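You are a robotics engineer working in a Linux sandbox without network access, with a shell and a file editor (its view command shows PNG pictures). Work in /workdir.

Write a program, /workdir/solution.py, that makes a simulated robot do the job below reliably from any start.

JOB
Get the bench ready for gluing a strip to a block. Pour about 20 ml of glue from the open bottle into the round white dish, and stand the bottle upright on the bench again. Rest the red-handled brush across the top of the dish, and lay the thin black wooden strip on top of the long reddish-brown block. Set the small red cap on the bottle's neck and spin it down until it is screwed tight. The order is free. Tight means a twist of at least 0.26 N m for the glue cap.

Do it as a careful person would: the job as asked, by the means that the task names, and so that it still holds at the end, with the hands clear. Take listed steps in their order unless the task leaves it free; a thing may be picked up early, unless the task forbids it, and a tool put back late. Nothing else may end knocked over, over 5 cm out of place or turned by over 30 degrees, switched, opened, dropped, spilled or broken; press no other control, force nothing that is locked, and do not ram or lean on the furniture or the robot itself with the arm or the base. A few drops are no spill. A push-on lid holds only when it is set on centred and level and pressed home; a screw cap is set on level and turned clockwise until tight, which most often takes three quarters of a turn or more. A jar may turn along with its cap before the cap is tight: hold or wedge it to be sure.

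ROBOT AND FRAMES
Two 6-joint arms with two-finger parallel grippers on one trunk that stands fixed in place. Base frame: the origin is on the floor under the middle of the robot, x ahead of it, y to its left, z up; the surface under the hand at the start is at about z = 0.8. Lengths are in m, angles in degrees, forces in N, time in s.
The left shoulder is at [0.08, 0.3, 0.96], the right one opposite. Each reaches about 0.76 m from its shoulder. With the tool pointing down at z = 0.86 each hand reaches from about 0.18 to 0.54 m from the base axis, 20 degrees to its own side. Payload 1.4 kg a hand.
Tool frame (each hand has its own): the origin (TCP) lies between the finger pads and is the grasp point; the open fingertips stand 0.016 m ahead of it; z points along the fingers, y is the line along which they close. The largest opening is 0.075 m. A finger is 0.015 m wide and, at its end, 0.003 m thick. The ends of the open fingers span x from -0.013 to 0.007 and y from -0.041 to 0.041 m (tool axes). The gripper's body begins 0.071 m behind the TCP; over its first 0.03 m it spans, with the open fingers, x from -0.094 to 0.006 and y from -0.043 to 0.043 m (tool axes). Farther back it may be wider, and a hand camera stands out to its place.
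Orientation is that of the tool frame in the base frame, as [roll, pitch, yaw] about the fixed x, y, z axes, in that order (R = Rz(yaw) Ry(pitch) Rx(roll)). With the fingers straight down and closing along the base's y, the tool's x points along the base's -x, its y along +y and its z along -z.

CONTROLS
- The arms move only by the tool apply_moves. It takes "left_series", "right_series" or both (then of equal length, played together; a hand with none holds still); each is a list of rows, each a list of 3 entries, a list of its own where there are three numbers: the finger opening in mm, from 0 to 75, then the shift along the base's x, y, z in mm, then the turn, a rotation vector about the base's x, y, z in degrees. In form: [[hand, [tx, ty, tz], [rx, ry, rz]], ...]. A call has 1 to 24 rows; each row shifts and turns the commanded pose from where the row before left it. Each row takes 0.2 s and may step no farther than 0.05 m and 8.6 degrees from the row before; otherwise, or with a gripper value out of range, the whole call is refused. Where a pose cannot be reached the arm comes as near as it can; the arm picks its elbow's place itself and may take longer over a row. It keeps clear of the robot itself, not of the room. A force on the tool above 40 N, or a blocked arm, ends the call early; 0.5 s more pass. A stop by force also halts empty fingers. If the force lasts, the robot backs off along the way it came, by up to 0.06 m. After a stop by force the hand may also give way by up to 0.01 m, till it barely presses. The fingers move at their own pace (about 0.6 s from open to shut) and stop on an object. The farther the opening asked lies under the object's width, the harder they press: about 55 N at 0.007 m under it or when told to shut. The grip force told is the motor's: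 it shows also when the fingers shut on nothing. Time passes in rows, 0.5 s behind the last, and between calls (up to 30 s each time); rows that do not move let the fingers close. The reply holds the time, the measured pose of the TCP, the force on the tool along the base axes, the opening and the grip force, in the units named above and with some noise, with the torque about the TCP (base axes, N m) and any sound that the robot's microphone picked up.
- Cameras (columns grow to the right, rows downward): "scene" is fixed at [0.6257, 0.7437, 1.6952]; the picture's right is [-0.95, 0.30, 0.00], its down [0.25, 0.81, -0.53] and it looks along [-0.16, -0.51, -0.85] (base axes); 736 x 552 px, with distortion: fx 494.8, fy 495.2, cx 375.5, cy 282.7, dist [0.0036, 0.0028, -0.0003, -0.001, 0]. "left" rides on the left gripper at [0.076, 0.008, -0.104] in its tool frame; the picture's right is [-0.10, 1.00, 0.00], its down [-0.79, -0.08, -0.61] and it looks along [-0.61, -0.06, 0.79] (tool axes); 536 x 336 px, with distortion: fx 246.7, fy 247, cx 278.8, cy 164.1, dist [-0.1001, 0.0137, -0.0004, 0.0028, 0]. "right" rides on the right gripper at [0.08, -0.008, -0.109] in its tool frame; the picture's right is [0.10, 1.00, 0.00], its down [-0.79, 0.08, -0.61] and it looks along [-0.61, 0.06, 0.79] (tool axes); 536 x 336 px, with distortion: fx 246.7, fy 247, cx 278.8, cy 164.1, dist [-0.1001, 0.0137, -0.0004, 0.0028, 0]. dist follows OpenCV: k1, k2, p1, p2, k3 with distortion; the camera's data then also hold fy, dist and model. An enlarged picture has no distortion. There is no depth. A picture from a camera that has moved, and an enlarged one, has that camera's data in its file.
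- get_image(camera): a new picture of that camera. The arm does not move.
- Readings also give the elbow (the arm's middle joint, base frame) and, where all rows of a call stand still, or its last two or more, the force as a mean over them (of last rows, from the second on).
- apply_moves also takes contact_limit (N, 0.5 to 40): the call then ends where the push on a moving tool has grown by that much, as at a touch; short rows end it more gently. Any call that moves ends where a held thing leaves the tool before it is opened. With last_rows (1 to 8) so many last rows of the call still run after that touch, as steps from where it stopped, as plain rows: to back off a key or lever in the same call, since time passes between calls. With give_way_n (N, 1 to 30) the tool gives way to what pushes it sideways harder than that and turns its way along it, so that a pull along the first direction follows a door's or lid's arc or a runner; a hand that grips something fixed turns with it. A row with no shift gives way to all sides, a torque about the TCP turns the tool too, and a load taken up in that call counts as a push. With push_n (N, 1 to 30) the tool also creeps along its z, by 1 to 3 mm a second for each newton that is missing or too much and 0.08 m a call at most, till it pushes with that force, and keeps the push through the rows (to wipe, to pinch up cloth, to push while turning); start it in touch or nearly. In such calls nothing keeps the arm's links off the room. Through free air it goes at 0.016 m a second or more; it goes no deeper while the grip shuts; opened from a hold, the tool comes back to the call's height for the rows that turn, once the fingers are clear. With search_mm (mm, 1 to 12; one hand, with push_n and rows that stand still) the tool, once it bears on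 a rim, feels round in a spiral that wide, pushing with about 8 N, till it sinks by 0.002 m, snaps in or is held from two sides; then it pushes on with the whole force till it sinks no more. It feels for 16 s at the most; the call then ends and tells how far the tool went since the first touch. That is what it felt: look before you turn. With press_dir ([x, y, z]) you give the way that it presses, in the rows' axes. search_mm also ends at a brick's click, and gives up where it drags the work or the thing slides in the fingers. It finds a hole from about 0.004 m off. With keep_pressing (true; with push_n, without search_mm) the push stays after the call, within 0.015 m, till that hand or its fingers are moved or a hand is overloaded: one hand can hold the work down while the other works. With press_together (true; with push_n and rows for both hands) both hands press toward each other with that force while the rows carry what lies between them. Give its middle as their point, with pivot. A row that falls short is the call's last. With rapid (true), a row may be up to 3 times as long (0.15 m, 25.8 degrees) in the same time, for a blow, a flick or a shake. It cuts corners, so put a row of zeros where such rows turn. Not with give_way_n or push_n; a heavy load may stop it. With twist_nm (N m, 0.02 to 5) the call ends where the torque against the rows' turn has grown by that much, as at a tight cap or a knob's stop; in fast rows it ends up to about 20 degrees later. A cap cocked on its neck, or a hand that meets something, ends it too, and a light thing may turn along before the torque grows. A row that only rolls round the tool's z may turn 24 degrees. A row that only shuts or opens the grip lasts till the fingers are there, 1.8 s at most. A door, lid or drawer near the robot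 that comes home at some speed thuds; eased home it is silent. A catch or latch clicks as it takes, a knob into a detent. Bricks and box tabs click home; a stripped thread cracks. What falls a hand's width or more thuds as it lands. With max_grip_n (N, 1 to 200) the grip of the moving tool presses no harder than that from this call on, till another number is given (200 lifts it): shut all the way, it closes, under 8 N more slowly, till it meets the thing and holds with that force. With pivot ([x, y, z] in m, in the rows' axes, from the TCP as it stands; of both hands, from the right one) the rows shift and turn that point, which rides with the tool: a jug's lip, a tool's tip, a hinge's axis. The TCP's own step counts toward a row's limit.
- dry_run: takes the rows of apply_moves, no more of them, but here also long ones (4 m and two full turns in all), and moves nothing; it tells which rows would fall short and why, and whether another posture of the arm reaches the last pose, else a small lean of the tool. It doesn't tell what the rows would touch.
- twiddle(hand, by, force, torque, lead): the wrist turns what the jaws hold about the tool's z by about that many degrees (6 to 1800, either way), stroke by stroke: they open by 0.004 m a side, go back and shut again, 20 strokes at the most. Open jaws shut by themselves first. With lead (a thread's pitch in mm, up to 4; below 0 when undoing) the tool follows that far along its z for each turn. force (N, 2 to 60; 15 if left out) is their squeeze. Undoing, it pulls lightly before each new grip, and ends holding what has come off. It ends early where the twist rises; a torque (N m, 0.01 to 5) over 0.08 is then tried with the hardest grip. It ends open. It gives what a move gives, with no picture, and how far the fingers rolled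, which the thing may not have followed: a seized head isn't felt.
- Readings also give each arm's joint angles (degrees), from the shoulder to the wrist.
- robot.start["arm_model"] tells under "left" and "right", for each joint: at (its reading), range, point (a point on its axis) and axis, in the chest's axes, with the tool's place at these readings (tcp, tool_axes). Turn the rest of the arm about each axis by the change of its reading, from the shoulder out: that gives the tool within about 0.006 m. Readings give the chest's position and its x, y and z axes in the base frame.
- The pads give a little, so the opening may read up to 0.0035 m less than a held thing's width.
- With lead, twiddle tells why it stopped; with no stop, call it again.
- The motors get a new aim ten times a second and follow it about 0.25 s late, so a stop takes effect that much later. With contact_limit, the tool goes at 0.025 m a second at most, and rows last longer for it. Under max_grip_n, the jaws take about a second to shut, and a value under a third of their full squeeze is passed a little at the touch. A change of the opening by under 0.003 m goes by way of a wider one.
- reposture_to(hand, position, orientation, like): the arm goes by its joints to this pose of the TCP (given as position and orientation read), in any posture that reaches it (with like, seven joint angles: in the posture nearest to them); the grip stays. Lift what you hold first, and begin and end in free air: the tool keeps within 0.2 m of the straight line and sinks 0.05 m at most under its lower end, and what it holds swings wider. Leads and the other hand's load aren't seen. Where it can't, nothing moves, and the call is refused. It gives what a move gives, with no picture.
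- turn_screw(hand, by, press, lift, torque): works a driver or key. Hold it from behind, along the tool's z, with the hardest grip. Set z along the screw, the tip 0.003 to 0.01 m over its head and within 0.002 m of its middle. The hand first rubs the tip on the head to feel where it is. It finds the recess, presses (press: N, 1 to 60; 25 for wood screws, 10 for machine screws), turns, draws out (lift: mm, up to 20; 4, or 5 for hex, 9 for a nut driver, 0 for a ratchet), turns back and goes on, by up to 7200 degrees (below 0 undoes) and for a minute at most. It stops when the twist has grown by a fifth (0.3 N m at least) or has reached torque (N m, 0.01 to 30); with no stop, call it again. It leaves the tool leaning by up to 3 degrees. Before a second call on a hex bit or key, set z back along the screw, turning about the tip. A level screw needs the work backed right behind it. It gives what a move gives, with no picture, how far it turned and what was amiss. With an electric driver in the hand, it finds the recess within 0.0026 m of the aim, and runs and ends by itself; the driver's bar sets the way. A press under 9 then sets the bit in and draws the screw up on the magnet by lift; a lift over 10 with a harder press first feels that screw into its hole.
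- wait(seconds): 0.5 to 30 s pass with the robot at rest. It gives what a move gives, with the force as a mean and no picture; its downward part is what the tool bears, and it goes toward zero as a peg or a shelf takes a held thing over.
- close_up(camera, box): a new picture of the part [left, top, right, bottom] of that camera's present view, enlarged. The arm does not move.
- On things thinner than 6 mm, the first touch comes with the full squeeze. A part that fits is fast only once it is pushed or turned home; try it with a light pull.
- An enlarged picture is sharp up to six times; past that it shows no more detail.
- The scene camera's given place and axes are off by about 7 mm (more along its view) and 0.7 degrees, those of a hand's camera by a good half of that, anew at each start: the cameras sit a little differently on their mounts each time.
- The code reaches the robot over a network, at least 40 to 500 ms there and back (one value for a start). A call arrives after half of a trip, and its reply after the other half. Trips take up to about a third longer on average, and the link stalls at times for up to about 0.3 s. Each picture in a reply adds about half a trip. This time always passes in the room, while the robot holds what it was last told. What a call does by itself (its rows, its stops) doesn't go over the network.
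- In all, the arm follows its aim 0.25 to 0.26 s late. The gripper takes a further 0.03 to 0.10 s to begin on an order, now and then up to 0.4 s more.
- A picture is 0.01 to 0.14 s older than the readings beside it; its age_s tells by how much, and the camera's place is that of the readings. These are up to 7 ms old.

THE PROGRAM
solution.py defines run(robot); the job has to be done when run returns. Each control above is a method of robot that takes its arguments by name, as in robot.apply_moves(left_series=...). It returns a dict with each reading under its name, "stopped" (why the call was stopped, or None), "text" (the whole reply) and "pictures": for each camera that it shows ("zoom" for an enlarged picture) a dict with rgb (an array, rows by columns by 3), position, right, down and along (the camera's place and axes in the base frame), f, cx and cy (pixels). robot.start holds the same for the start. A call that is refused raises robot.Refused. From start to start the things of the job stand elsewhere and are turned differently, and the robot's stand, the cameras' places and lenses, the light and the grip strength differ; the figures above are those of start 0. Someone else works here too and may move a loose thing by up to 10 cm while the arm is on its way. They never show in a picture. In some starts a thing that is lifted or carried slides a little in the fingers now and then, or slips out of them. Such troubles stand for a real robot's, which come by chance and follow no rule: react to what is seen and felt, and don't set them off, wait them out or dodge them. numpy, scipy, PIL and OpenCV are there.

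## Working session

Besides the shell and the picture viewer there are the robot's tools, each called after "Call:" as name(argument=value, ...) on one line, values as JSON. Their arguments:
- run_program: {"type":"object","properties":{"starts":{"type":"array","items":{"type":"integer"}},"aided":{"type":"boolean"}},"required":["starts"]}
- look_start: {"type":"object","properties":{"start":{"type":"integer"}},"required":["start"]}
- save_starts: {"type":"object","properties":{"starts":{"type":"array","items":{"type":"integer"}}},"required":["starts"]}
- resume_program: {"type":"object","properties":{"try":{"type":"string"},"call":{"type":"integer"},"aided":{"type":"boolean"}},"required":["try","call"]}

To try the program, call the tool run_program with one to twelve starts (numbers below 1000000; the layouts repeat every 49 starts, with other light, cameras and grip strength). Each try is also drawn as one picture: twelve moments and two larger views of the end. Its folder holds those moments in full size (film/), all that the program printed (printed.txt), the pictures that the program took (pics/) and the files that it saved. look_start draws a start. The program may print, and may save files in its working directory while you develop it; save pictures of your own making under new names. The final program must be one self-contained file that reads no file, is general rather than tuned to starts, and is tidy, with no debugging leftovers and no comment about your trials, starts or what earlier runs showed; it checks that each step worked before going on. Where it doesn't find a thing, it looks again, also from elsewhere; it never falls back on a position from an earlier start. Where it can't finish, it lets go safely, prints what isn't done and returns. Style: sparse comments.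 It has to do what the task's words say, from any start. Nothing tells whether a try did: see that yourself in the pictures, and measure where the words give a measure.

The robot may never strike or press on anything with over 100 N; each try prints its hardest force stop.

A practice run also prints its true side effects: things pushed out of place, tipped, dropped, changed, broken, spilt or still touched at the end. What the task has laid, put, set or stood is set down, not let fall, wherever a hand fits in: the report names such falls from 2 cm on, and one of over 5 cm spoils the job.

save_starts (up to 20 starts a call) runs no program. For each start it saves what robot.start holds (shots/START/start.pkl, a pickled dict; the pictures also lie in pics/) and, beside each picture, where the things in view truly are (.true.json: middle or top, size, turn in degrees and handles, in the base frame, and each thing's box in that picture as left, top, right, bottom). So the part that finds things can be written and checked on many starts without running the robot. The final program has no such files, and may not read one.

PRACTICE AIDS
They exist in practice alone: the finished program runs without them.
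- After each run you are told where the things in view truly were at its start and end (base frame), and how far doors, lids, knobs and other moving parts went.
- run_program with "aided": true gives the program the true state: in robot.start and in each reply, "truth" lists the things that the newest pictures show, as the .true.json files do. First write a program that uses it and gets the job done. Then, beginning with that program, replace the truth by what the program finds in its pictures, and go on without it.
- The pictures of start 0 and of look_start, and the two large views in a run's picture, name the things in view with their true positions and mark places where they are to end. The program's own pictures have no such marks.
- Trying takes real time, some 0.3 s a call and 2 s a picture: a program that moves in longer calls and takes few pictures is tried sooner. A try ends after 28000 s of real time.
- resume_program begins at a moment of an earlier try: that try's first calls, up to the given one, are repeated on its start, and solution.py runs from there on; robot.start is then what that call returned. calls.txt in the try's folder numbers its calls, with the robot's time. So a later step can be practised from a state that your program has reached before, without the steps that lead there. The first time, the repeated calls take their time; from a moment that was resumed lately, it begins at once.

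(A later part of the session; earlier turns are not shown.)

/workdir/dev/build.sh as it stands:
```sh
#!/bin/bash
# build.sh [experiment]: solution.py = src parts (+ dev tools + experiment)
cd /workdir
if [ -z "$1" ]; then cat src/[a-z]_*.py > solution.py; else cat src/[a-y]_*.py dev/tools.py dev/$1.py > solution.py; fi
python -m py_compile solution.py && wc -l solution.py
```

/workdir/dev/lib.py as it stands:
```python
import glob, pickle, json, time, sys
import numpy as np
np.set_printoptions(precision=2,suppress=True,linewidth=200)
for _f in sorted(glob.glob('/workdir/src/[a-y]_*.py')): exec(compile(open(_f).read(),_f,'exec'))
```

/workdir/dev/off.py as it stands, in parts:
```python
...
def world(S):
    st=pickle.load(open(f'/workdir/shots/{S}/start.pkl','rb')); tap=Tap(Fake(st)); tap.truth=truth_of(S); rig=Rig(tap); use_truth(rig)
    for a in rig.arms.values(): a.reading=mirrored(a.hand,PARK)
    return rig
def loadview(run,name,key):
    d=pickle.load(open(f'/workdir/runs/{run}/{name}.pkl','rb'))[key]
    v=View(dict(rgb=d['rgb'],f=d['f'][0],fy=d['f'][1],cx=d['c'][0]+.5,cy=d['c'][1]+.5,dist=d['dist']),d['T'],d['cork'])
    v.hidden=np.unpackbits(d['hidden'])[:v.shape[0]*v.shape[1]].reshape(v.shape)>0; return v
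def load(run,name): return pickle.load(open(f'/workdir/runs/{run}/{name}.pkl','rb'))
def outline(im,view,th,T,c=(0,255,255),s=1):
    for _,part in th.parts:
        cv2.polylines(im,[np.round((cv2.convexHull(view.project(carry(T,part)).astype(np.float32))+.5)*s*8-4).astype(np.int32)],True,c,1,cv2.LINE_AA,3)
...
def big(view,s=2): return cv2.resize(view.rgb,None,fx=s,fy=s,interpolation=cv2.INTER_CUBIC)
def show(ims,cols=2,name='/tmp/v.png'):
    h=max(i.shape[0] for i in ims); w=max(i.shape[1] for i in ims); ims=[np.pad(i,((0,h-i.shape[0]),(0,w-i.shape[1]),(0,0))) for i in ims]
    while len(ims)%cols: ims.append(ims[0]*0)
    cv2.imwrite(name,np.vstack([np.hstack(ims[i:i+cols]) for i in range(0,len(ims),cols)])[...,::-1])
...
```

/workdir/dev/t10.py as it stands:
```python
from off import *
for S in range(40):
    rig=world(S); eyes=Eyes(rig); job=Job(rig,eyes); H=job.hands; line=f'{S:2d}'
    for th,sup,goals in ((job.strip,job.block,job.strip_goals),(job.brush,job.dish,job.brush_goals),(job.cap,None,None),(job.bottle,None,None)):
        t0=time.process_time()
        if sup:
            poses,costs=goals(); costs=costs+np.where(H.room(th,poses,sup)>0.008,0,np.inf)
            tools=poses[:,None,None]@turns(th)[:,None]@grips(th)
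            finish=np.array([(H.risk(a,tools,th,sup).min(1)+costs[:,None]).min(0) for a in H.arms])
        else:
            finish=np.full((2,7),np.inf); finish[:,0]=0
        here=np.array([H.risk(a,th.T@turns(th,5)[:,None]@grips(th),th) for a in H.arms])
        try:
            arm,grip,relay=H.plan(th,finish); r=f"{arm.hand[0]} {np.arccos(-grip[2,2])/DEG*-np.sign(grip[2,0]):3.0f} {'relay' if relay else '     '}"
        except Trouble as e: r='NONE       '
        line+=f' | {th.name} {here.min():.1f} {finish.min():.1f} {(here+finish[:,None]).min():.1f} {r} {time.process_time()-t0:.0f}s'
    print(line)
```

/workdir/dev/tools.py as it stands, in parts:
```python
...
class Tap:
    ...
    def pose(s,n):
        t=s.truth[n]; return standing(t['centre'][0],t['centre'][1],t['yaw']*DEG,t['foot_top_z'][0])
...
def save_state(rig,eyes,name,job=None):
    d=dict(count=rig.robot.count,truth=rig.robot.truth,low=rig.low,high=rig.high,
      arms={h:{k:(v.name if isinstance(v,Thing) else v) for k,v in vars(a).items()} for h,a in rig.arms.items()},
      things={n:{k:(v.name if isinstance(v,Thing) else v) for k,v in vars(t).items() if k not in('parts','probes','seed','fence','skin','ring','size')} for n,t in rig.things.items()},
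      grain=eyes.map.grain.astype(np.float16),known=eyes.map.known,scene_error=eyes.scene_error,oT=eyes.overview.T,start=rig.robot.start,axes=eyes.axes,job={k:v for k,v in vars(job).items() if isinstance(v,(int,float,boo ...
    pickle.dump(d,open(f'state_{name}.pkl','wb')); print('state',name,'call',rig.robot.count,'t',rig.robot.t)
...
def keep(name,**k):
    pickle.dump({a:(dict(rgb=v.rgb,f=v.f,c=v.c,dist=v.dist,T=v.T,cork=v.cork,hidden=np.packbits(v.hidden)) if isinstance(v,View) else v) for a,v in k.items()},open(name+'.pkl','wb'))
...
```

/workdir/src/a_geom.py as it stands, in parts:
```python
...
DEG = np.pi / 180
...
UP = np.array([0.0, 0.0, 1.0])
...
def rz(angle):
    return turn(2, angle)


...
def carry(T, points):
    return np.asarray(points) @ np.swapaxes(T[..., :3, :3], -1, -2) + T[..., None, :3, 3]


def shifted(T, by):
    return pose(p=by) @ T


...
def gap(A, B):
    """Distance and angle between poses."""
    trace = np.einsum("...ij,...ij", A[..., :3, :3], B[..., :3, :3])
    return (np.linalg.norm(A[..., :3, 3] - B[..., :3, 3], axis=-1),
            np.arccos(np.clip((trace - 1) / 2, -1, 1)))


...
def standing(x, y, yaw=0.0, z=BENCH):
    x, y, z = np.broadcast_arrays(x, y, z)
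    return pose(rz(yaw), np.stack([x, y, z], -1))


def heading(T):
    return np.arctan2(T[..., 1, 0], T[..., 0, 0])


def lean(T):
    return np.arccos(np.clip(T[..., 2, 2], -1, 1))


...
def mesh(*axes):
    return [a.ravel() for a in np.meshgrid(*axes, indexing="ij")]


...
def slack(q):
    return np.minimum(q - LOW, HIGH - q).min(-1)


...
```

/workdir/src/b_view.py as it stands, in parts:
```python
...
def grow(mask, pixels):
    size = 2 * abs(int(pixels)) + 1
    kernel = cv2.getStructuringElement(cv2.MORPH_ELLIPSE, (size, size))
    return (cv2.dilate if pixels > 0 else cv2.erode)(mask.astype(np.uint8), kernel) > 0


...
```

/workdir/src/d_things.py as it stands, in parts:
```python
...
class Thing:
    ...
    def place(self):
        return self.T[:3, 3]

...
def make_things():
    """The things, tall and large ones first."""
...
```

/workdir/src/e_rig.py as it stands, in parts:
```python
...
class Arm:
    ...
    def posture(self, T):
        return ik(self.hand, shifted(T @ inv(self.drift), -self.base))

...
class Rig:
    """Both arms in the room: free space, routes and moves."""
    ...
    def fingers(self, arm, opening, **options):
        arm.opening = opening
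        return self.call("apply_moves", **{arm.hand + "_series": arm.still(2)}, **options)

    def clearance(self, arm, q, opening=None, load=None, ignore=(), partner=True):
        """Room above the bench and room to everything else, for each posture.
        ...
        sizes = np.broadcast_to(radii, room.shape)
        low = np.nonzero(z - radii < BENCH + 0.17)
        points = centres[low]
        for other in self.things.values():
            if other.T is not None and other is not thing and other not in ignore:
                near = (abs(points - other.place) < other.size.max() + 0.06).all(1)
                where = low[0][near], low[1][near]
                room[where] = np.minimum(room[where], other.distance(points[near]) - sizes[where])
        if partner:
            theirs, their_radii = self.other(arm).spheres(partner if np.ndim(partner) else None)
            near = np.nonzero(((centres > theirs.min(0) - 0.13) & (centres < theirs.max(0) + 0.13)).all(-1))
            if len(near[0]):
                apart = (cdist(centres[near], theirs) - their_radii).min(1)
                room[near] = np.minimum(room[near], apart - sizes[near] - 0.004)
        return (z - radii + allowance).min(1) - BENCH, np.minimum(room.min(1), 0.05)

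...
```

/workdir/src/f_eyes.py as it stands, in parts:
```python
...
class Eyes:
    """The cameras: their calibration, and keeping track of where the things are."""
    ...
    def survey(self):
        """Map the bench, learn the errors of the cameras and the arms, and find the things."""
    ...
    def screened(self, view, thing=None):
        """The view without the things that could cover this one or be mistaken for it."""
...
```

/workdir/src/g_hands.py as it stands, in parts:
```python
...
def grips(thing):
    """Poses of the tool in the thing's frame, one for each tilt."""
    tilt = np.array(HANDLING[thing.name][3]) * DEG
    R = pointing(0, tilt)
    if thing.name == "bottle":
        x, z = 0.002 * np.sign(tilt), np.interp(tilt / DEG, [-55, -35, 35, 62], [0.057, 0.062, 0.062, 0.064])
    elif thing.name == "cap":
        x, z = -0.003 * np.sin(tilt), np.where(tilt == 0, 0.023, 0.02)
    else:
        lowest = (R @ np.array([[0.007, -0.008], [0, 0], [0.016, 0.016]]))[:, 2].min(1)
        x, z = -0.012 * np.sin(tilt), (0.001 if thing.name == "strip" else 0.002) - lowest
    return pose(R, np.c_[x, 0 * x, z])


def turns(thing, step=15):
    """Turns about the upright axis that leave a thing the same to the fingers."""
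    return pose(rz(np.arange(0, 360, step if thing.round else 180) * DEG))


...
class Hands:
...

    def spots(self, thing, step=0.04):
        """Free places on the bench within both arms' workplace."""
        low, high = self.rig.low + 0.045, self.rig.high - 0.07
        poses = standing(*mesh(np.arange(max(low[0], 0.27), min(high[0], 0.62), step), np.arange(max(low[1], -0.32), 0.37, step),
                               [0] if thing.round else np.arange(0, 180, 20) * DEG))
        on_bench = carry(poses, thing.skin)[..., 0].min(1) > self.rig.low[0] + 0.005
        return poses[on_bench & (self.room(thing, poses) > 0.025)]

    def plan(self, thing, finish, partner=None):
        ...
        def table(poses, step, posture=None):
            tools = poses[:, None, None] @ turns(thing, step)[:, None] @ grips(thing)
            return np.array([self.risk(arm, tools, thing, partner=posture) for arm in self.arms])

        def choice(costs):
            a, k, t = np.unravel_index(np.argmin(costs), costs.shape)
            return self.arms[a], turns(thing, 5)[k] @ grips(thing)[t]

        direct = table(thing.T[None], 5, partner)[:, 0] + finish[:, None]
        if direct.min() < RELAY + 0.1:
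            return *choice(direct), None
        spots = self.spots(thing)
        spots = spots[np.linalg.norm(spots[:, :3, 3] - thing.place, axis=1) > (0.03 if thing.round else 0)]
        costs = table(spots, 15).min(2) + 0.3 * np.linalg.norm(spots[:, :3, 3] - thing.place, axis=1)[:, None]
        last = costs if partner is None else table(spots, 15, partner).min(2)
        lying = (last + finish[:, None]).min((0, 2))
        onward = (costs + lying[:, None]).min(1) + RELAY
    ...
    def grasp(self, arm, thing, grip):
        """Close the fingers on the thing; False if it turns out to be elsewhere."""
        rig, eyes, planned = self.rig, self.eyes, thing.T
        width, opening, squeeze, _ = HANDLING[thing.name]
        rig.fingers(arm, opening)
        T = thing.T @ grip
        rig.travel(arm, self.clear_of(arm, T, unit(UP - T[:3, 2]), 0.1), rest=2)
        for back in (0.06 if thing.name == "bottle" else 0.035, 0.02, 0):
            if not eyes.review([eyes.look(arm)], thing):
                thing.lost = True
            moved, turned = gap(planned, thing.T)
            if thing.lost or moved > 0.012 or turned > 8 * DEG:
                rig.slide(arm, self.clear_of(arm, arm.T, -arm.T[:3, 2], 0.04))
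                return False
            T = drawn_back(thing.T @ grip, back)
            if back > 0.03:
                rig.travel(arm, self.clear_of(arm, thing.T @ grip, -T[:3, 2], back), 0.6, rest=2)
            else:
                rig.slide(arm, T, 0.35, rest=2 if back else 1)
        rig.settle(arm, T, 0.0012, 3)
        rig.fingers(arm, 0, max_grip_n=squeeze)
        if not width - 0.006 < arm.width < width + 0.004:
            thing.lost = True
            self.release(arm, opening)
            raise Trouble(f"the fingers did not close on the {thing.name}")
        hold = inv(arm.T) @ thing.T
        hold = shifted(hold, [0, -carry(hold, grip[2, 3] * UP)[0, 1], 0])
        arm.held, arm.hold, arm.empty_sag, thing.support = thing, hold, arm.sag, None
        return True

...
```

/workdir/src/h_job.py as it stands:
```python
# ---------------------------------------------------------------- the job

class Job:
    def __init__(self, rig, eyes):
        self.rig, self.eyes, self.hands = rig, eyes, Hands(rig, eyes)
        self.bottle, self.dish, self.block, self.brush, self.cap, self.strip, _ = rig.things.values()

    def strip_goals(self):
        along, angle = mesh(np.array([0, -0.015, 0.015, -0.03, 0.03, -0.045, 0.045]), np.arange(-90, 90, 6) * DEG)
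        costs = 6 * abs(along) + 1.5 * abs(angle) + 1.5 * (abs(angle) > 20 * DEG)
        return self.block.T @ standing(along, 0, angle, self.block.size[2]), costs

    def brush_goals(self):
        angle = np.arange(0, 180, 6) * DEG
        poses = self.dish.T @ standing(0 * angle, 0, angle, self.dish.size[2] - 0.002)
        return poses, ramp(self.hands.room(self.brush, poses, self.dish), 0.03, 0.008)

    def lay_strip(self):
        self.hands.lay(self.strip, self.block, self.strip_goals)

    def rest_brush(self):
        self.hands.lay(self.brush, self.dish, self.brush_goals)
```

```bash
cd /workdir; sed -i 's/        if partner:$/        if partner is not False:/' src/e_rig.py; cd dev; python t10.py
```

```text
 0 | strip 0.0 0.0 0.7 l  30       0s | brush inf 0.0 inf NONE        0s | cap 0.0 0.0 0.0 l   0       0s | bottle 0.0 0.0 inf l  35 relay 0s
 1 | strip 0.0 0.0 0.0 r   0       0s | brush 0.0 0.0 inf l  15 relay 1s | cap 0.0 0.0 0.0 l   0       0s | bottle 0.0 0.0 0.0 l -55       0s
 2 | strip 0.0 1.1 1.1 r  15       0s | brush 0.0 0.0 0.1 l  42       0s | cap 0.0 0.0 0.0 l   0       0s | bottle 0.1 0.0 inf l  62 relay 0s
 3 | strip 0.0 0.0 0.0 r  15       0s | brush 0.0 0.0 inf l  15 relay 1s | cap 0.0 0.0 0.0 l   0       0s | bottle 0.0 0.0 inf l  50 relay 1s
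 4 | strip 0.0 0.0 0.0 r   0       0s | brush 0.0 0.6 inf l   0 relay 0s | cap 0.0 0.0 0.0 l   0       0s | bottle 0.0 0.0 1.8 r  35 relay 1s
 5 | strip 0.0 0.0 0.0 r   0       0s | brush 0.1 0.0 0.3 l  50       0s | cap 0.0 0.0 0.0 l   0       0s | bottle 0.0 0.0 0.3 l -55       0s
 6 | strip 0.0 0.0 0.0 l  15       0s | brush 0.0 0.0 0.0 l   0       0s | cap 0.0 0.0 1.4 l  42 relay 1s | bottle 0.0 0.0 0.6 l -55       0s
 7 | strip 0.0 0.0 0.0 r   0       0s | brush 0.0 0.0 inf l   0 relay 1s | cap 0.0 0.0 0.6 l   0       0s | bottle 0.0 0.0 2.2 l  35 relay 1s
 8 | strip 0.0 0.0 0.0 r  30       0s | brush 0.0 0.0 inf l  15 relay 0s | cap 0.0 0.0 0.0 l   0       0s | bottle 0.0 0.0 0.9 l  35 relay 1s
 9 | strip 0.0 0.0 0.0 r   0       0s | brush 0.0 0.0 0.1 l  42       0s | cap 0.0 0.0 0.0 l   0       0s | bottle 0.0 0.0 0.0 l -55       0s
10 | strip 0.7 0.0 1.6 l   0 relay 1s | brush 0.0 0.0 0.4 l  42       0s | cap 0.0 0.0 0.0 l   0       0s | bottle 0.0 0.0 0.1 l -55       0s
11 | strip 0.2 2.3 inf l  42 relay 1s | brush inf inf inf NONE        0s | cap 0.0 0.0 inf l  42 relay 1s | bottle 0.0 0.0 inf l  50 relay 1s
12 | strip 0.0 0.0 0.0 r   0       0s | brush 0.0 0.0 0.0 r  15       0s | cap 0.0 0.0 0.0 l   0       0s | bottle 0.0 0.0 1.5 r -35 relay 1s
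13 | strip 0.0 0.0 0.0 r   0       0s | brush 0.0 0.0 inf l  15 relay 1s | cap 0.0 0.0 0.1 l   0       0s | bottle 0.0 0.0 inf l  50 relay 1s
14 | strip inf 0.0 inf NONE        1s | brush 0.0 0.0 inf l   0 relay 0s | cap 0.0 0.0 0.0 l   0       0s | bottle 0.0 0.0 0.9 l  35 relay 1s
15 | strip 0.0 0.0 0.0 l  15       0s | brush 0.0 0.0 0.0 l  15       0s | cap 0.0 0.0 0.0 l   0       0s | bottle 0.0 0.0 inf l -10 relay 1s
16 | strip 0.0 0.0 0.0 l  30       0s | brush 0.0 0.0 0.0 l  30       0s | cap 0.0 0.0 0.0 l   0       0s | bottle 0.0 0.0 1.3 l -10 relay 1s
17 | strip 0.0 0.0 0.0 r  15       0s | brush 0.0 0.0 0.1 r  50       0s | cap 0.0 0.0 0.0 l   0       0s | bottle 0.0 0.0 0.0 l -55       0s
18 | strip 0.0 0.0 0.0 r   0       0s | brush 0.0 0.0 inf l  15 relay 0s | cap 0.0 0.0 0.0 r   0       0s | bottle 0.0 0.0 0.0 r -55       0s
19 | strip 0.0 0.0 0.0 r   0       0s | brush 0.0 0.0 0.1 l  42       0s | cap 0.0 0.0 0.0 l   0       0s | bottle 0.0 0.0 0.5 r -55       0s
20 | strip 0.0 0.0 0.0 r   0       0s | brush 0.0 0.0 1.1 l   0 relay 1s | cap 0.0 0.0 0.0 l   0       0s | bottle 0.0 0.0 0.0 l -55       0s
21 | strip 0.0 0.0 0.0 r  30       0s | brush 0.0 0.0 0.0 r  30       0s | cap 0.0 0.0 0.0 l   0       0s | bottle 0.0 0.0 0.0 r -55       0s
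22 | strip 0.0 0.0 0.0 r  15       0s | brush 0.0 0.0 0.1 r  42       0s | cap 0.0 0.0 0.0 r   0       0s | bottle 0.0 0.0 0.0 r -55       0s
23 | strip 0.0 0.0 0.0 r  15       0s | brush 0.0 0.0 0.1 l  42       0s | cap 0.0 0.0 0.0 l   0       0s | bottle 0.0 0.0 0.0 r -55       0s
24 | strip 0.0 0.0 0.0 r  15       0s | brush 0.0 0.0 inf l  30 relay 0s | cap 0.0 0.0 0.2 l   0       0s | bottle 0.0 0.0 0.8 l -55       0s
25 | strip 0.1 0.0 0.1 r  30       0s | brush 0.0 0.0 inf l   0 relay 0s | cap 0.0 0.0 0.0 l   0       0s | bottle 0.0 0.0 0.0 r -55       0s
26 | strip 0.0 0.0 0.0 r   0       0s | brush 0.0 0.0 inf l   0 relay 0s | cap 0.0 0.0 0.0 r   0       0s | bottle 0.0 0.0 inf r  35 relay 1s
27 | strip 0.0 0.0 0.1 r  30       0s | brush 0.0 0.0 0.0 l  15       0s | cap 0.0 0.0 0.0 l   0       0s | bottle 0.0 0.0 0.0 l -55       0s
28 | strip 0.0 0.0 0.1 r -30       0s | brush 0.0 0.0 inf l  30 relay 0s | cap 0.0 0.0 0.0 l   0       0s | bottle 0.0 0.0 inf l  50 relay 1s
29 | strip 0.0 0.0 0.0 r  15       0s | brush 0.0 0.0 inf l  30 relay 0s | cap 0.0 0.0 0.0 l   0       0s | bottle 0.0 0.0 0.1 r -55       0s
30 | strip 0.0 0.0 0.0 r  15       0s | brush 0.0 0.0 0.1 r  42       0s | cap 0.0 0.0 0.2 l   0       0s | bottle 0.0 0.0 0.8 r -55       0s
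31 | strip 0.0 0.0 0.0 r  30       0s | brush 0.0 0.0 0.1 r  42       0s | cap 0.0 0.0 0.0 l   0       0s | bottle 0.0 0.0 0.2 r -55       0s
32 | strip 0.0 0.0 0.0 r   0       0s | brush 0.0 0.0 inf l  30 relay 0s | cap 0.0 0.0 0.0 l   0       0s | bottle 0.0 0.0 0.1 r -55       0s
33 | strip 0.0 0.0 0.0 r  15       0s | brush inf 0.0 inf NONE        0s | cap 0.0 0.0 inf l -30 relay 1s | bottle 0.1 0.0 inf l  62 relay 0s
34 | strip 0.0 0.0 0.0 r   0       0s | brush 0.0 0.0 0.1 r  50       0s | cap 0.0 0.0 inf l -15 relay 1s | bottle 0.0 0.0 0.0 r -55       0s
35 | strip 0.0 0.0 0.4 l  50       0s | brush 0.0 0.0 inf l -15 relay 0s | cap 0.0 0.0 0.0 l   0       0s | bottle 0.1 0.0 inf l  62 relay 1s
36 | strip 0.0 0.0 0.0 r  30       0s | brush 0.0 0.0 0.0 l  30       0s | cap 0.0 0.0 0.0 l   0       0s | bottle 0.0 0.0 0.0 l -55       0s
37 | strip 0.0 0.0 0.0 r -15       0s | brush 0.0 0.0 0.1 l  42       0s | cap 0.0 0.0 0.0 l   0       0s | bottle 0.0 0.0 0.0 r -55       0s
38 | strip 0.0 0.0 0.0 r  30       0s | brush 0.0 0.0 0.0 l  30       0s | cap 0.0 0.0 0.0 l   0       0s | bottle 0.0 0.0 2.0 l  35 relay 0s
39 | strip 0.0 0.0 0.0 r  15       0s | brush 0.0 0.0 0.0 l  30       0s | cap 0.0 0.0 0.0 l   0       0s | bottle 0.0 0.0 0.1 l -55       0s
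```

```bash
cd /workdir/dev; cat > t11.py <<'E'
from off import *
for S,n in ((14,'strip'),(33,'brush'),(0,'brush'),(10,'strip')):
    rig=world(S); eyes=Eyes(rig); job=Job(rig,eyes); H=job.hands; th=rig.things[n]
    print(S,rig.low,{k:(*t.place[:2].round(3).tolist(),round(heading(t.T)/DEG)) for k,t in rig.things.items() if t.T is not None})
    for a in H.arms:
        T=(th.T@turns(th)[:,None]@grips(th)).reshape(-1,4,4); q=a.posture(T); fl,room=rig.clearance(a,q,.044,(None,None),[th],False)
        print(a.hand,(slack(q)/DEG).round(),'\n    ',(room*1000).round(),'\n    ',(fl*1000).round())
E
python t11.py
```

```text
14 [ 0.3 -0.6] {'bottle': (0.62, 0.094, 140), 'dish': (0.659, -0.062, 142), 'block': (0.437, -0.052, -149), 'brush': (0.497, 0.488, -46), 'cap': (0.47, 0.29, -180), 'strip': (0.299, 0.015, 91), 'felt': (0.64, 0.31, -180)}
left [-18. -11. -14. -24. -31. -37. -41.  39.  -2.  20.  56.  49.  39.  33.] 
     [50. 50. 50. 50. 50. 45. 37. 40. -2. 17. 50. 50. 50. 50.] 
     [2. 2. 2. 2. 2. 2. 2. 2. 2. 2. 2. 2. 2. 2.]
right [ 35. -20.  14.  54.  55.  44.  38. -19. -13. -15. -25. -32. -37. -41.] 
     [50. 50. 50. 50. 50. 43. 37. 40. -2. 17. 50. 50. 50. 50.] 
     [2. 2. 2. 2. 2. 2. 2. 2. 3. 2. 2. 2. 2. 2.]
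33 [ 0.35 -0.6 ] {'bottle': (0.695, 0.059, -146), 'dish': (0.668, -0.177, -91), 'block': (0.511, -0.294, 3), 'brush': (0.699, 0.319, 124), 'cap': (0.581, 0.12, -180), 'strip': (0.523, -0.059, 156), 'felt': (0.751, 0.14, -180)}
left [-10. -10. -10. -10. -15. -24. -30. -10. -13. -10. -10. -10. -10. -10.] 
     [50. 50. 50. 50. 50. 50. 50. 50. 50. 50. 50. 50. 50. 50.] 
     [ -7.   4.  -1. -13. -16. -14. -10. -13.  -7. -13. -10.  -4.   1.   4.]
right [-10. -10. -10. -10. -10. -10. -10. -10. -10. -10. -10. -10. -10. -11.] 
     [50. 47. 50. 46. 22. 14. 17. 38. 38. 40. 49. 50. 50. 50.] 
     [-34. -16. -28. -36. -33. -27. -22. -33. -15. -26. -37. -35. -29. -23.]
0 [ 0.35 -0.55] {'bottle': (0.593, 0.138, 177), 'dish': (0.521, 0.037, 127), 'block': (0.544, -0.076, 1), 'brush': (0.536, 0.54, -64), 'cap': (0.52, 0.323, -180), 'strip': (0.518, 0.207, -85), 'felt': (0.69, 0.343, -180)}
left [-10. -10. -10. -10. -10. -10. -10. -10. -10. -10. -10. -10. -10. -10.] 
     [50. 50. 50. 50. 50. 50. 50. 50. 50. 50. 50. 50. 50. 50.] 
     [6. 5. 5. 5. 4. 3. 3. 5. 5. 5. 5. 5. 4. 3.]
right [-10. -10. -10. -10. -13. -22. -28. -10. -11. -10. -10. -10. -10. -10.] 
     [50. 50. 50. 50. 50. 50. 50. 50. 50. 50. 50. 50. 50. 50.] 
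     [-37. -14. -27. -42. -39. -31. -22. -39. -19. -33. -40. -34. -25. -18.]
10 [ 0.3  -0.55] {'bottle': (0.483, 0.255, 79), 'dish': (0.63, 0.072, -147), 'block': (0.415, -0.108, 83), 'brush': (0.556, 0.514, -106), 'cap': (0.47, 0.365, -180), 'strip': (0.506, 0.186, 163), 'felt': (0.64, 0.385, -180)}
left [-59. -59. -59. -59. -60. -60. -61.  18. -22. -11.  48.  68.  52.  44.] 
     [-14. -13. -14.  -9.  -7. -12. -11.  11. -11.  -7.  -3. -14. -14. -14.] 
     [ 6.  6.  6.  6.  3. -1. -1.  6. -0.  1.  6.  6.  6.  6.]
right [-10. -10. -10. -10. -12. -20. -26. -10. -10. -10. -10. -10. -10. -10.] 
     [50. 50. 50. 46. 24. 16. 17. 38. -6.  7. 50. 50. 50. 47.] 
     [-12.  -0.  -6. -16. -18. -16. -12. -16.  -8. -15. -14.  -9.  -5.  -2.]
```

```bash
cd /workdir; python - <<'E'
p='src/g_hands.py'; s=open(p).read()
s=s.replace('''    return pose(R, np.c_[x, 0 * x, z])


def turns(thing, step=15):
    """Turns about the upright axis that leave a thing the same to the fingers."""
    return pose(rz(np.arange(0, 360, step if thing.round else 180) * DEG))
''','''    tools = pose(R, np.c_[x, 0 * x, z])
    if thing.name == "brush":
        tools = (standing(np.array([0.004, 0.004, -0.06, -0.06]), 0, np.array([0, 1, 0, 1]) * np.pi, 0)[:, None] @ tools)
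    return tools.reshape(-1, 4, 4)


def turns(thing, step=15):
    """Turns about the upright axis that leave a thing the same."""
    return pose(rz(np.arange(0, 2 * np.pi - 0.01, thing.symmetry or step * DEG)))
''')
s=s.replace('''    def spots(self, thing, step=0.04):
        """Free places on the bench within both arms' workplace."""
        low, high = self.rig.low + 0.045, self.rig.high - 0.07
        poses = standing(*mesh(np.arange(max(low[0], 0.27), min(high[0], 0.62), step), np.arange(max(low[1], -0.32), 0.37, step),
                               [0] if thing.round else np.arange(0, 180, 20) * DEG))''','''    def spots(self, thing):
        """Free places on the bench within both arms' workplace."""
        low, high, step = self.rig.low + 0.045, self.rig.high - 0.07, 0.035 if thing.round else 0.05
        poses = standing(*mesh(np.arange(max(low[0], 0.27), min(high[0], 0.62), step), np.arange(max(low[1], -0.32), 0.37, step),
                               np.arange(0, thing.symmetry - 0.01 or 1, 30 * DEG) if not thing.round else [0]))''')
s=s.replace("np.arange(0, thing.symmetry - 0.01 or 1, 30 * DEG) if not thing.round else [0]","[0] if thing.round else np.arange(0, thing.symmetry - 0.01, 30 * DEG)")
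s=s.replace('''        direct = table(thing.T[None], 5, partner)[:, 0] + finish[:, None]''','''        finish = finish + 3 * abs(grips(thing)[:, 0, 3]) * (thing.name == "brush")
        direct = table(thing.T[None], 5, partner)[:, 0] + finish[:, None]''')
s=s.replace("if not width - 0.006 < arm.width < width + 0.004:","if not width - 0.006 < arm.width < width + (0.008 if thing.name == \"brush\" else 0.003):")
s=s.replace('''hold = shifted(hold, [0, -carry(hold, grip[2, 3] * UP)[0, 1], 0])''','''hold = shifted(hold, [0, -carry(hold, grip[:3, 3])[0, 1], 0])''')
open(p,'w').write(s)
p='src/h_job.py'; s=open(p).read()
s=s.replace("angle = np.arange(0, 180, 6) * DEG","angle = np.arange(0, 360, 6) * DEG")
open(p,'w').write(s)
E
cat >> dev/tools.py <<'E'
def err(rig,th,T=None):
    T=th.T if T is None else T; t=rig.robot.truth.get(th.name)
    if t is None or T is None: return '?'
    d=(carry(T,th.size*UP/2)[0]-t['centre'])*1000; a='' if th.round else f" {((heading(T)-t['yaw']*DEG+th.symmetry/2)%th.symmetry-th.symmetry/2)/DEG:.0f}d"
    return f"{d.round(1)}{a} lean {lean(T)/DEG:.0f}/{t.get('tilt')}"
def spy(cls,name,after):
    f=getattr(cls,name)
    def g(s,*a,**k):
        r=f(s,*a,**k); after(s,r,*a,**k); return r
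    setattr(cls,name,g)
def say(rig,*a): print(f'[{rig.robot.count} {rig.robot.t:.0f}s]',*a)
def spies():
    def conf(s,r,th,views):
        if r and (r[1]<.55 or gap(r[0],th.T)[0]>.004):
            say(s.rig,'  confirm',th.name,f'{r[1]:.2f}',err(s.rig,th,r[0]),'was',err(s.rig,th))
            if r[1]<.45: keep(f'c{s.rig.robot.count}_{th.name}',v=s.screened(views[0],th),T=th.T,fit=r[0],truth=s.rig.robot.truth.get(th.name))
    spy(Eyes,'confirm',conf)
    spy(Eyes,'look',lambda s,r,arm: s.calibrated and not r.located and say(s.rig,'  not located'))
    spy(Eyes,'seek',lambda s,r,th,*a,**k: s.rig.robot.t>34 and say(s.rig,'  seek',th.name,r,err(s.rig,th)))
    def hold(s,r,arm,view):
        say(s.rig,'  hold',arm.held.name,f'{r:.2f}',err(s.rig,arm.held),'w',arm.width); keep(f'h{s.rig.robot.count}_{arm.held.name}',v=view,T=arm.held.T,tool=arm.T)
    spy(Eyes,'check_hold',hold)
    spy(Hands,'grasp',lambda s,r,arm,th,g: say(s.rig,'grasp',arm.hand,th.name,f'tilt {np.arccos(np.clip(-g[2,2],-1,1))/DEG*-np.sign(g[2,0]):.0f} x {g[0,3]*1000:.0f}',r,err(s.rig,th),'w',arm.width,'drift',(arm.drift[:3,3]*1000).round(1)))
    spy(Hands,'lower',lambda s,r,arm,T: say(s.rig,'lowered',((arm.T-T)[:3,3]*1000).round(1),err(s.rig,arm.held)))
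    spy(Hands,'release',lambda s,r,arm,*a: say(s.rig,'released',arm.hand))
    spy(Eyes,'hunt',lambda s,r,th: say(s.rig,'hunted',th.name,err(s.rig,th)))
def attempt(rig,f):
    try: f(); say(rig,'DONE',f.__name__); return True
    except Trouble as e: say(rig,'TROUBLE',f.__name__,e)
E
cat > dev/x9.py <<'E'
def run(robot):
    spies(); tap=Tap(robot); rig=Rig(tap); eyes=Eyes(rig); job=Job(rig,eyes)
    eyes.survey(); save_state(rig,eyes,'survey')
    if attempt(rig,job.lay_strip): attempt(rig,job.rest_brush)
    print({k:np.round(v).tolist() for k,v in tap.wall.items()})
E
dev/build.sh x9
```

```text
1608 solution.py
```

Call:
run_program(starts=[1,2,5], aided=true)

```text
start 1: the program ran to its end; ended at 95 s after 57 calls; force stops 0; side effects: none; picture: runs/017_start1/film.png
truly, at the start (base frame, m): glue bottle middle [0.423, 0.109, 0.857], turned 100.0 degrees; glue dish middle [0.639, -0.141, 0.817], turned -142.0 degrees; cork-faced assembly bench top [0.54, 0.07, 0.8], turned -180.0 degrees; glue brush middle [0.545, 0.365, 0.808], turned 62.0 degrees; ebony strip middle [0.388, -0.087, 0.803], turned 82.0 degrees; mahogany block middle [0.379, -0.267, 0.809], turned -96.0 degrees; glue cap middle [0.469, 0.17, 0.812], turned -180.0 degrees; felt buffing block middle [0.639, 0.19, 0.815], turned -180.0 degrees
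truly, at the end (base frame, m): glue bottle middle [0.423, 0.109, 0.857], turned 100.0 degrees; glue dish middle [0.639, -0.141, 0.817], turned -142.0 degrees; cork-faced assembly bench top [0.54, 0.07, 0.8], turned -180.0 degrees; glue brush middle [0.504, 0.34, 0.808], turned 60.0 degrees; ebony strip middle [0.38, -0.269, 0.821], turned 84.0 degrees; mahogany block middle [0.379, -0.267, 0.809], turned -96.0 degrees; glue cap middle [0.469, 0.17, 0.812], turned -180.0 degrees; felt buffing block middle [0.639, 0.19, 0.815], turned -180.0 degrees
state survey call 21 t 27.7
[27 46s]   confirm felt 0.48 [2.6 7.  0. ] -1d lean 0/0 was [1.2 2.  0. ] 2d lean 0/0
[29 48s]   confirm felt 0.48 [-10.5   8.5   0. ] -2d lean 0/0 was [1.2 2.  0. ] 2d lean 0/0
[31 52s] grasp right strip tilt 0 x 0 True [ 2.2  1.6 -0.5] 0d lean 0/0 w 0.019 drift [ 0.7 -2.5 -0.9]
[34 55s]   hold strip 0.98 [ 0.3  1.1 -3.5] 0d lean 2/0 w 0.019
[36 59s]   hold strip 0.97 [ 0.5  1.8 -4.3] -0d lean 1/1 w 0.019
[39 65s] lowered [ 0.4  0.8 -3.3] [ 0.4  2.3 -4.8] 0d lean 0/2
[43 69s] released right
[43 69s] DONE lay_strip
[47 80s]   confirm felt 0.54 [2.  0.1 0. ] 0d lean 0/0 was [-10.5   8.5   0. ] -2d lean 0/0
[54 90s] grasp left brush tilt 0 x -60 True [-1.6 -3.2  0. ] 1d lean 0/0 w 0.0288 drift [ 1.5 -2.4 -0.1]
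[56 92s]   hold brush 0.65 [-1.  -2.  -0.8] 0d lean 1/1 w 0.0288
STOP 57 apply_moves stopped in row 10 (left hand): the held thing left the tool; the commanded pose is now the measured one
[57 95s] TROUBLE rest_brush a move was stopped: stopped in row 10 (left hand): the held thing left the tool; the commanded pose is now the measured one
{'apply_moves': [32.0, 65.0, 95.0], 'close_up': [5.0, 5.0, 0.0], 'get_image': [20.0, 15.0, 0.0]}

start 2: the program ran to its end; ended at 109 s after 69 calls; force stops 0; side effects: none; picture: runs/017_start2/film.png
truly, at the start (base frame, m): glue bottle middle [0.692, 0.007, 0.857], turned 146.0 degrees; glue dish middle [0.483, -0.135, 0.817], turned -2.0 degrees; cork-faced assembly bench top [0.64, 0.22, 0.8], turned -180.0 degrees; glue brush middle [0.515, 0.365, 0.808], turned -128.0 degrees; ebony strip middle [0.434, -0.021, 0.803], turned 94.0 degrees; mahogany block middle [0.564, -0.375, 0.809], turned -178.0 degrees; glue cap middle [0.52, 0.137, 0.812], turned -180.0 degrees; felt buffing block middle [0.69, 0.157, 0.815], turned -180.0 degrees
truly, at the end (base frame, m): glue bottle middle [0.692, 0.007, 0.857], turned 146.0 degrees; glue dish middle [0.483, -0.135, 0.817], turned -2.0 degrees; cork-faced assembly bench top [0.64, 0.22, 0.8], turned -180.0 degrees; glue brush middle [0.478, -0.135, 0.842], turned 173.0 degrees; ebony strip middle [0.562, -0.376, 0.821], turned 3.0 degrees; mahogany block middle [0.564, -0.375, 0.809], turned -178.0 degrees; glue cap middle [0.52, 0.137, 0.812], turned -180.0 degrees; felt buffing block middle [0.69, 0.157, 0.815], turned -180.0 degrees
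state survey call 20 t 25.0
[24 40s]   confirm felt 0.50 [4.2 4.9 0. ] -0d lean 0/0 was [ 3.2 -0.5  0. ] -0d lean 0/0
[26 42s]   confirm felt 0.49 [4.5 6.2 0. ] 0d lean 0/0 was [ 3.2 -0.5  0. ] -0d lean 0/0
[28 44s]   confirm felt 0.48 [5.  6.2 0. ] 1d lean 0/0 was [ 3.2 -0.5  0. ] -0d lean 0/0
[30 48s] grasp right strip tilt 15 x -3 True [ 1.4  0.6 -0.5] 1d lean 0/0 w 0.0191 drift [ 2.8 -2.3 -0.6]
[32 50s]   hold strip 0.98 [ 0.8  4.3 -4.8] 0d lean 2/1 w 0.0191
[32 50s]   confirm felt 0.51 [4.8 6.  0. ] 0d lean 0/0 was [ 3.2 -0.5  0. ] -0d lean 0/0
[35 60s]   hold strip 1.00 [ 4.6  0.9 -3.2] -0d lean 0/1 w 0.0191
[39 65s] lowered [ 1.2 -0.2 -2.3] [ 5.5  1.  -2.7] -1d lean 0/1
[43 69s]   confirm bottle 0.91 [6.6 7.1 0. ] lean 0/0 was [ 2.4 -0.4  0. ] lean 0/0
[43 69s] released right
[43 69s] DONE lay_strip
[51 84s]   confirm brush 0.44 [2.3 1.2 0. ] 1d lean 0/0 was [2.3 1.  0. ] 1d lean 0/0
[56 90s] grasp left brush tilt 42 x 12 True [2.3 1.2 0. ] -0d lean 0/1 w 0.0245 drift [ 1.1 -2.7 -1.1]
[59 93s]   hold brush 0.61 [ 6.1  4.9 -2.3] -0d lean 0/0 w 0.0245
[62 101s]   hold brush 0.58 [8.  0.8 0.2] 0d lean 1/1 w 0.0245
[62 101s]   confirm bottle 0.95 [8.9 2.9 0. ] lean 0/0 was [6.6 7.1 0. ] lean 0/0
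[62 101s]   confirm felt 0.57 [7.  7.2 0. ] -2d lean 0/0 was [ 3.2 -0.5  0. ] -0d lean 0/0
[65 104s] lowered [ 0.8 -0.9  0.4] [ 8.1  0.6 -0.5] 1d lean 0/1
[69 109s]   confirm bottle 0.89 [10.1  3.4  0. ] lean 0/0 was [6.6 7.1 0. ] lean 0/0
[69 109s]   confirm brush 0.43 [4.5 0.  1. ] 1d lean 0/3 was [8.2 0.5 1. ] 1d lean 0/3
[69 109s] released left
[69 109s] DONE rest_brush
{'apply_moves': [41.0, 81.0, 109.0], 'close_up': [6.0, 6.0, 0.0], 'get_image': [22.0, 15.0, 0.0]}

start 5: the program ran to its end; ended at 115 s after 96 calls; force stops 0; side effects: none; picture: runs/017_start5/film.png
truly, at the start (base frame, m): glue bottle middle [0.606, 0.102, 0.857], turned -17.0 degrees; glue dish middle [0.534, -0.16, 0.817], turned 3.0 degrees; cork-faced assembly bench top [0.54, 0.07, 0.8], turned -180.0 degrees; glue brush middle [0.382, 0.274, 0.808], turned 5.0 degrees; ebony strip middle [0.263, -0.071, 0.803], turned -97.0 degrees; mahogany block middle [0.362, -0.045, 0.809], turned -107.0 degrees; glue cap middle [0.42, 0.221, 0.812], turned -180.0 degrees; felt buffing block middle [0.59, 0.241, 0.815], turned -180.0 degrees
truly, at the end (base frame, m): glue bottle middle [0.606, 0.102, 0.857], turned -17.0 degrees; glue dish middle [0.534, -0.16, 0.817], turned 3.0 degrees; cork-faced assembly bench top [0.54, 0.07, 0.8], turned -180.0 degrees; glue brush middle [0.382, 0.274, 0.808], turned 5.0 degrees; ebony strip middle [0.353, -0.044, 0.821], turned -106.0 degrees; mahogany block middle [0.353, -0.043, 0.809], turned -106.0 degrees; glue cap middle [0.42, 0.221, 0.812], turned -180.0 degrees; felt buffing block middle [0.59, 0.241, 0.815], turned -180.0 degrees
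ek felt True [0.6 1.8 0. ] 0d lean 0/0
[74 92s]   seek brush True [-1.9 -0.8  0. ] -0d lean 0/0
[74 92s] hunted brush [-1.9 -0.8  0. ] -0d lean 0/0
[77 98s]   confirm bottle 0.96 [ 9.5 -3.7  0. ] lean 0/0 was [1. 1. 0.] lean 0/0
[77 98s]   confirm brush 0.72 [-9.3 -0.7  0. ] -0d lean 0/0 was [-1.9 -0.8  0. ] -0d lean 0/0
[77 98s]   confirm felt 0.56 [8.  0.7 0. ] 1d lean 0/0 was [0.6 1.8 0. ] 0d lean 0/0
[79 101s]   confirm bottle 0.96 [ 21.9 -10.    0. ] lean 0/0 was [ 9.5 -3.7  0. ] lean 0/0
[79 101s]   confirm brush 0.28 [-4.9 -0.4  0. ] 1d lean 0/0 was [-9.3 -0.7  0. ] -0d lean 0/0
[80 101s]   seek brush False [-9.3 -0.7  0. ] -0d lean 0/0
[80 101s]   confirm felt 0.48 [15.6 -0.1  0. ] 2d lean 0/0 was [0.6 1.8 0. ] 0d lean 0/0
[81 103s] grasp left brush tilt 50 x -5 False [-9.3 -0.7  0. ] -0d lean 0/0 w 0.0501 drift [ 0.1 -0.6  2.2]
[85 105s]   confirm bottle 0.18 [ 14.7 -14.9   0. ] lean 0/0 was [ 21.9 -10.    0. ] lean 0/0
[86 105s]   seek bottle True [1. 1. 0.] lean 0/0
[86 105s]   confirm brush 0.54 [-0.3 -2.5  0. ] -0d lean 0/0 was [-9.3 -0.7  0. ] -0d lean 0/0
[86 105s]   confirm cap 0.39 [1.2 0.1 0. ] lean 0/0 was [ 1.3 -0.1  0. ] lean 0/0
[87 105s]   seek cap False [ 1.3 -0.1  0. ] lean 0/0
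[87 105s]   confirm felt 0.27 [10.9  1.9  0. ] 0d lean 0/0 was [15.6 -0.1  0. ] 2d lean 0/0
[88 105s]   seek felt True [10.6 11.9  0. ] -90d lean 0/0
[88 105s]   seek brush True [-0.7 -1.6  0. ] -1d lean 0/0
[88 105s] hunted brush [-0.7 -1.6  0. ] -1d lean 0/0
[91 110s]   confirm bottle 0.91 [ 9.3 -3.7  0. ] lean 0/0 was [1. 1. 0.] lean 0/0
[91 110s]   confirm brush 0.72 [-8.8 -1.   0. ] 0d lean 0/0 was [-0.7 -1.6  0. ] -1d lean 0/0
[91 110s]   confirm felt 0.35 [-2.6 10.4  0. ] -90d lean 0/0 was [10.6 11.9  0. ] -90d lean 0/0
[92 110s]   seek felt True [0.6 1.8 0. ] 0d lean 0/0
[94 113s]   confirm bottle 0.90 [ 26.9 -12.3   0. ] lean 0/0 was [ 9.3 -3.7  0. ] lean 0/0
[94 113s]   confirm dish 0.81 [ 8.1 -8.7  0.5] lean 0/0 was [1.5 0.3 0.5] lean 0/0
[94 113s]   confirm brush 0.24 [-0.8  0.1  0. ] 1d lean 0/0 was [-8.8 -1.   0. ] 0d lean 0/0
[95 113s]   seek brush False [-8.8 -1.   0. ] 0d lean 0/0
[95 113s]   confirm felt 0.50 [22.9 -0.2  0. ] -0d lean 0/0 was [0.6 1.8 0. ] 0d lean 0/0
[96 115s] grasp left brush tilt 50 x -5 False [-8.8 -1.   0. ] 0d lean 0/0 w 0.0501 drift [-0.2  0.2  2.4]
[96 115s] TROUBLE rest_brush the brush does not stay where it is seen
{'apply_moves': [42.0, 72.0, 115.0], 'close_up': [28.0, 20.0, 0.0], 'get_image': [26.0, 16.0, 0.0]}
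```

```bash
cd /workdir; head -40 runs/017_start5/printed.txt; ls runs/017_start5/*.pkl runs/017_start1/*.pkl; cat > dev/cv.py <<'E'
from off import *
# cv.py cols run:name ... : saved confirm/hold pictures with outlines
ths=make_things(); ims=[]
for a in sys.argv[2:]:
    run,n=a.split(':'); d=load(run,n); v=loadview(run,n,'v'); th=ths[n.split('_')[1]]; s=2 if int(sys.argv[1])<3 else 1
    im=big(v,s); h=cv2.resize(v.hidden.astype(np.uint8),im.shape[1::-1],interpolation=0)
    im[(h>0)&~grow(h,-1)]=(255,0,255)
    outline(im,v,th,d['T'],(0,255,255),s)
    if 'fit' in d: outline(im,v,th,d['fit'],(255,255,0),s)
    cv2.putText(im,a,(4,14),0,.5,(255,255,0),1); ims.append(cv2.resize(im,(804,504)) if s==2 else cv2.resize(im,(536,336)))
show(ims,int(sys.argv[1]))
E
cd dev; python cv.py 2 017_start5:c79_brush 017_start1:h56_brush 017_start2:h62_brush 017_start2:c51_brush
```

```text
state survey call 19 t 23.6
[23 38s]   confirm bottle 0.97 [4.9 3.1 0. ] lean 0/0 was [1.1 0.5 0. ] lean 0/0
[23 38s]   confirm felt 0.50 [4.6 5.4 0. ] 0d lean 0/0 was [2.8 0.1 0. ] -0d lean 0/0
[25 40s]   confirm felt 0.47 [5.3 7.5 0. ] -0d lean 0/0 was [2.8 0.1 0. ] -0d lean 0/0
[27 42s]   confirm felt 0.50 [5.5 7.4 0. ] 0d lean 0/0 was [2.8 0.1 0. ] -0d lean 0/0
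[29 46s] grasp right strip tilt 0 x 0 True [ 2.6  1.9 -0.5] -1d lean 0/0 w 0.0192 drift [ 0.9 -3.6  0.9]
[31 48s]   hold strip 0.98 [ 1.4  1.2 -2.7] -0d lean 1/0 w 0.0192
[31 48s]   confirm felt 0.52 [5.8 7.  0. ] 1d lean 0/0 was [2.8 0.1 0. ] -0d lean 0/0
[33 51s]   hold strip 0.98 [ 2.   1.  -1.2] 0d lean 1/1 w 0.0192
[33 51s]   confirm bottle 0.93 [5.1 3.8 0. ] lean 0/0 was [1.1 0.5 0. ] lean 0/0
[36 55s] lowered [-0.3  0.9 -1.9] [ 1.9  1.2 -2.4] 1d lean 0/0
[40 59s]   confirm bottle 0.91 [4.8 3.5 0. ] lean 0/0 was [1.1 0.5 0. ] lean 0/0
[40 59s]   confirm block 1.01 [ 1.3 -0.4  0. ] 0d lean 0/0 was [10.1 -2.7  0. ] -0d lean 0/0
[40 59s]   confirm strip 0.89 [2.2 1.7 0.5] 0d lean 0/0 was [ 9.5 -0.   0.5] -0d lean 0/0
[40 59s] released right
[40 59s] DONE lay_strip
[44 67s]   confirm bottle 0.97 [ 9.2 -3.7  0. ] lean 0/0 was [1.1 0.5 0. ] lean 0/0
[44 67s]   confirm brush 0.74 [-8.8 -0.7  0. ] 0d lean 0/0 was [-0.8 -0.8  0. ] 0d lean 0/0
[44 67s]   confirm felt 0.56 [7.8 0.5 0. ] 1d lean 0/0 was [2.8 0.1 0. ] -0d lean 0/0
[46 70s]   confirm bottle 0.90 [ 25.1 -11.3   0. ] lean 0/0 was [ 9.2 -3.7  0. ] lean 0/0
[46 70s]   confirm dish 0.87 [ 9.  -9.1  0.5] lean 0/0 was [1.  0.5 0.5] lean 0/0
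[46 70s]   confirm brush 0.27 [2.4 0.6 0. ] 1d lean 0/0 was [-8.8 -0.7  0. ] 0d lean 0/0
[47 70s]   seek brush False [-8.8 -0.7  0. ] 0d lean 0/0
[47 70s]   confirm felt 0.50 [17.9 -0.5  0. ] 1d lean 0/0 was [2.8 0.1 0. ] -0d lean 0/0
[48 72s] grasp left brush tilt 50 x -5 False [-8.8 -0.7  0. ] 0d lean 0/0 w 0.0501 drift [ 0.  -0.   2.3]
[52 75s]   confirm bottle 0.08 [ 27.3 -16.9   0. ] lean 0/0 was [ 25.1 -11.3   0. ] lean 0/0
[53 75s]   seek bottle True [1. 1. 0.] lean 0/0
[53 75s]   confirm dish 0.98 [1.5 0.3 0.5] lean 0/0 was [ 9.  -9.1  0.5] lean 0/0
[53 75s]   confirm brush 0.47 [-2.5 -1.   0. ] -2d lean 0/0 was [-8.8 -0.7  0. ] 0d lean 0/0
[53 75s]   confirm cap 0.37 [1.2 0.1 0. ] lean 0/0 was [ 1.3 -0.1  0. ] lean 0/0
[54 75s]   seek cap False [ 1.3 -0.1  0. ] lean 0/0
[54 75s]   confirm felt 0.22 [19.7  1.9  0. ] 0d lean 0/0 was [17.9 -0.5  0. ] 1d lean 0/0
[55 75s]   seek felt True [10.6 11.9  0. ] -90d lean 0/0
[55 75s]   seek brush True [-2.5 -1.   0. ] -2d lean 0/0
[55 75s] hunted brush [-2.5 -1.   0. ] -2d lean 0/0
[58 80s]   confirm bottle 0.95 [ 9.4 -3.9  0. ] lean 0/0 was [1. 1. 0.] lean 0/0
[58 80s]   confirm brush 0.73 [-9.2 -1.   0. ] 0d lean 0/0 was [-2.5 -1.   0. ] -2d lean 0/0
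[58 80s]   confirm felt 0.33 [-1.9  9.2  0. ] 88d lean 0/0 was [10.6 11.9  0. ] -90d lean 0/0
[59 80s]   seek felt True [0.6 1.8 0. ] 0d lean 0/0
[61 83s]   confirm bottle 1.00 [ 22.4 -10.3   0. ] lean 0/0 was [ 9.4 -3.9  0. ] lean 0/0
runs/017_start1/h34_strip.pkl
runs/017_start1/h36_strip.pkl
runs/017_start1/h56_brush.pkl
runs/017_start1/state_survey.pkl
runs/017_start5/c46_brush.pkl
runs/017_start5/c52_bottle.pkl
runs/017_start5/c53_cap.pkl
runs/017_start5/c54_felt.pkl
runs/017_start5/c58_felt.pkl
runs/017_start5/c61_brush.pkl
runs/017_start5/c67_bottle.pkl
runs/017_start5/c68_cap.pkl
runs/017_start5/c69_felt.pkl
runs/017_start5/c72_felt.pkl
runs/017_start5/c79_brush.pkl
runs/017_start5/c85_bottle.pkl
runs/017_start5/c86_cap.pkl
runs/017_start5/c87_felt.pkl
runs/017_start5/c91_felt.pkl
runs/017_start5/c94_brush.pkl
runs/017_start5/h31_strip.pkl
runs/017_start5/h33_strip.pkl
runs/017_start5/state_survey.pkl
```

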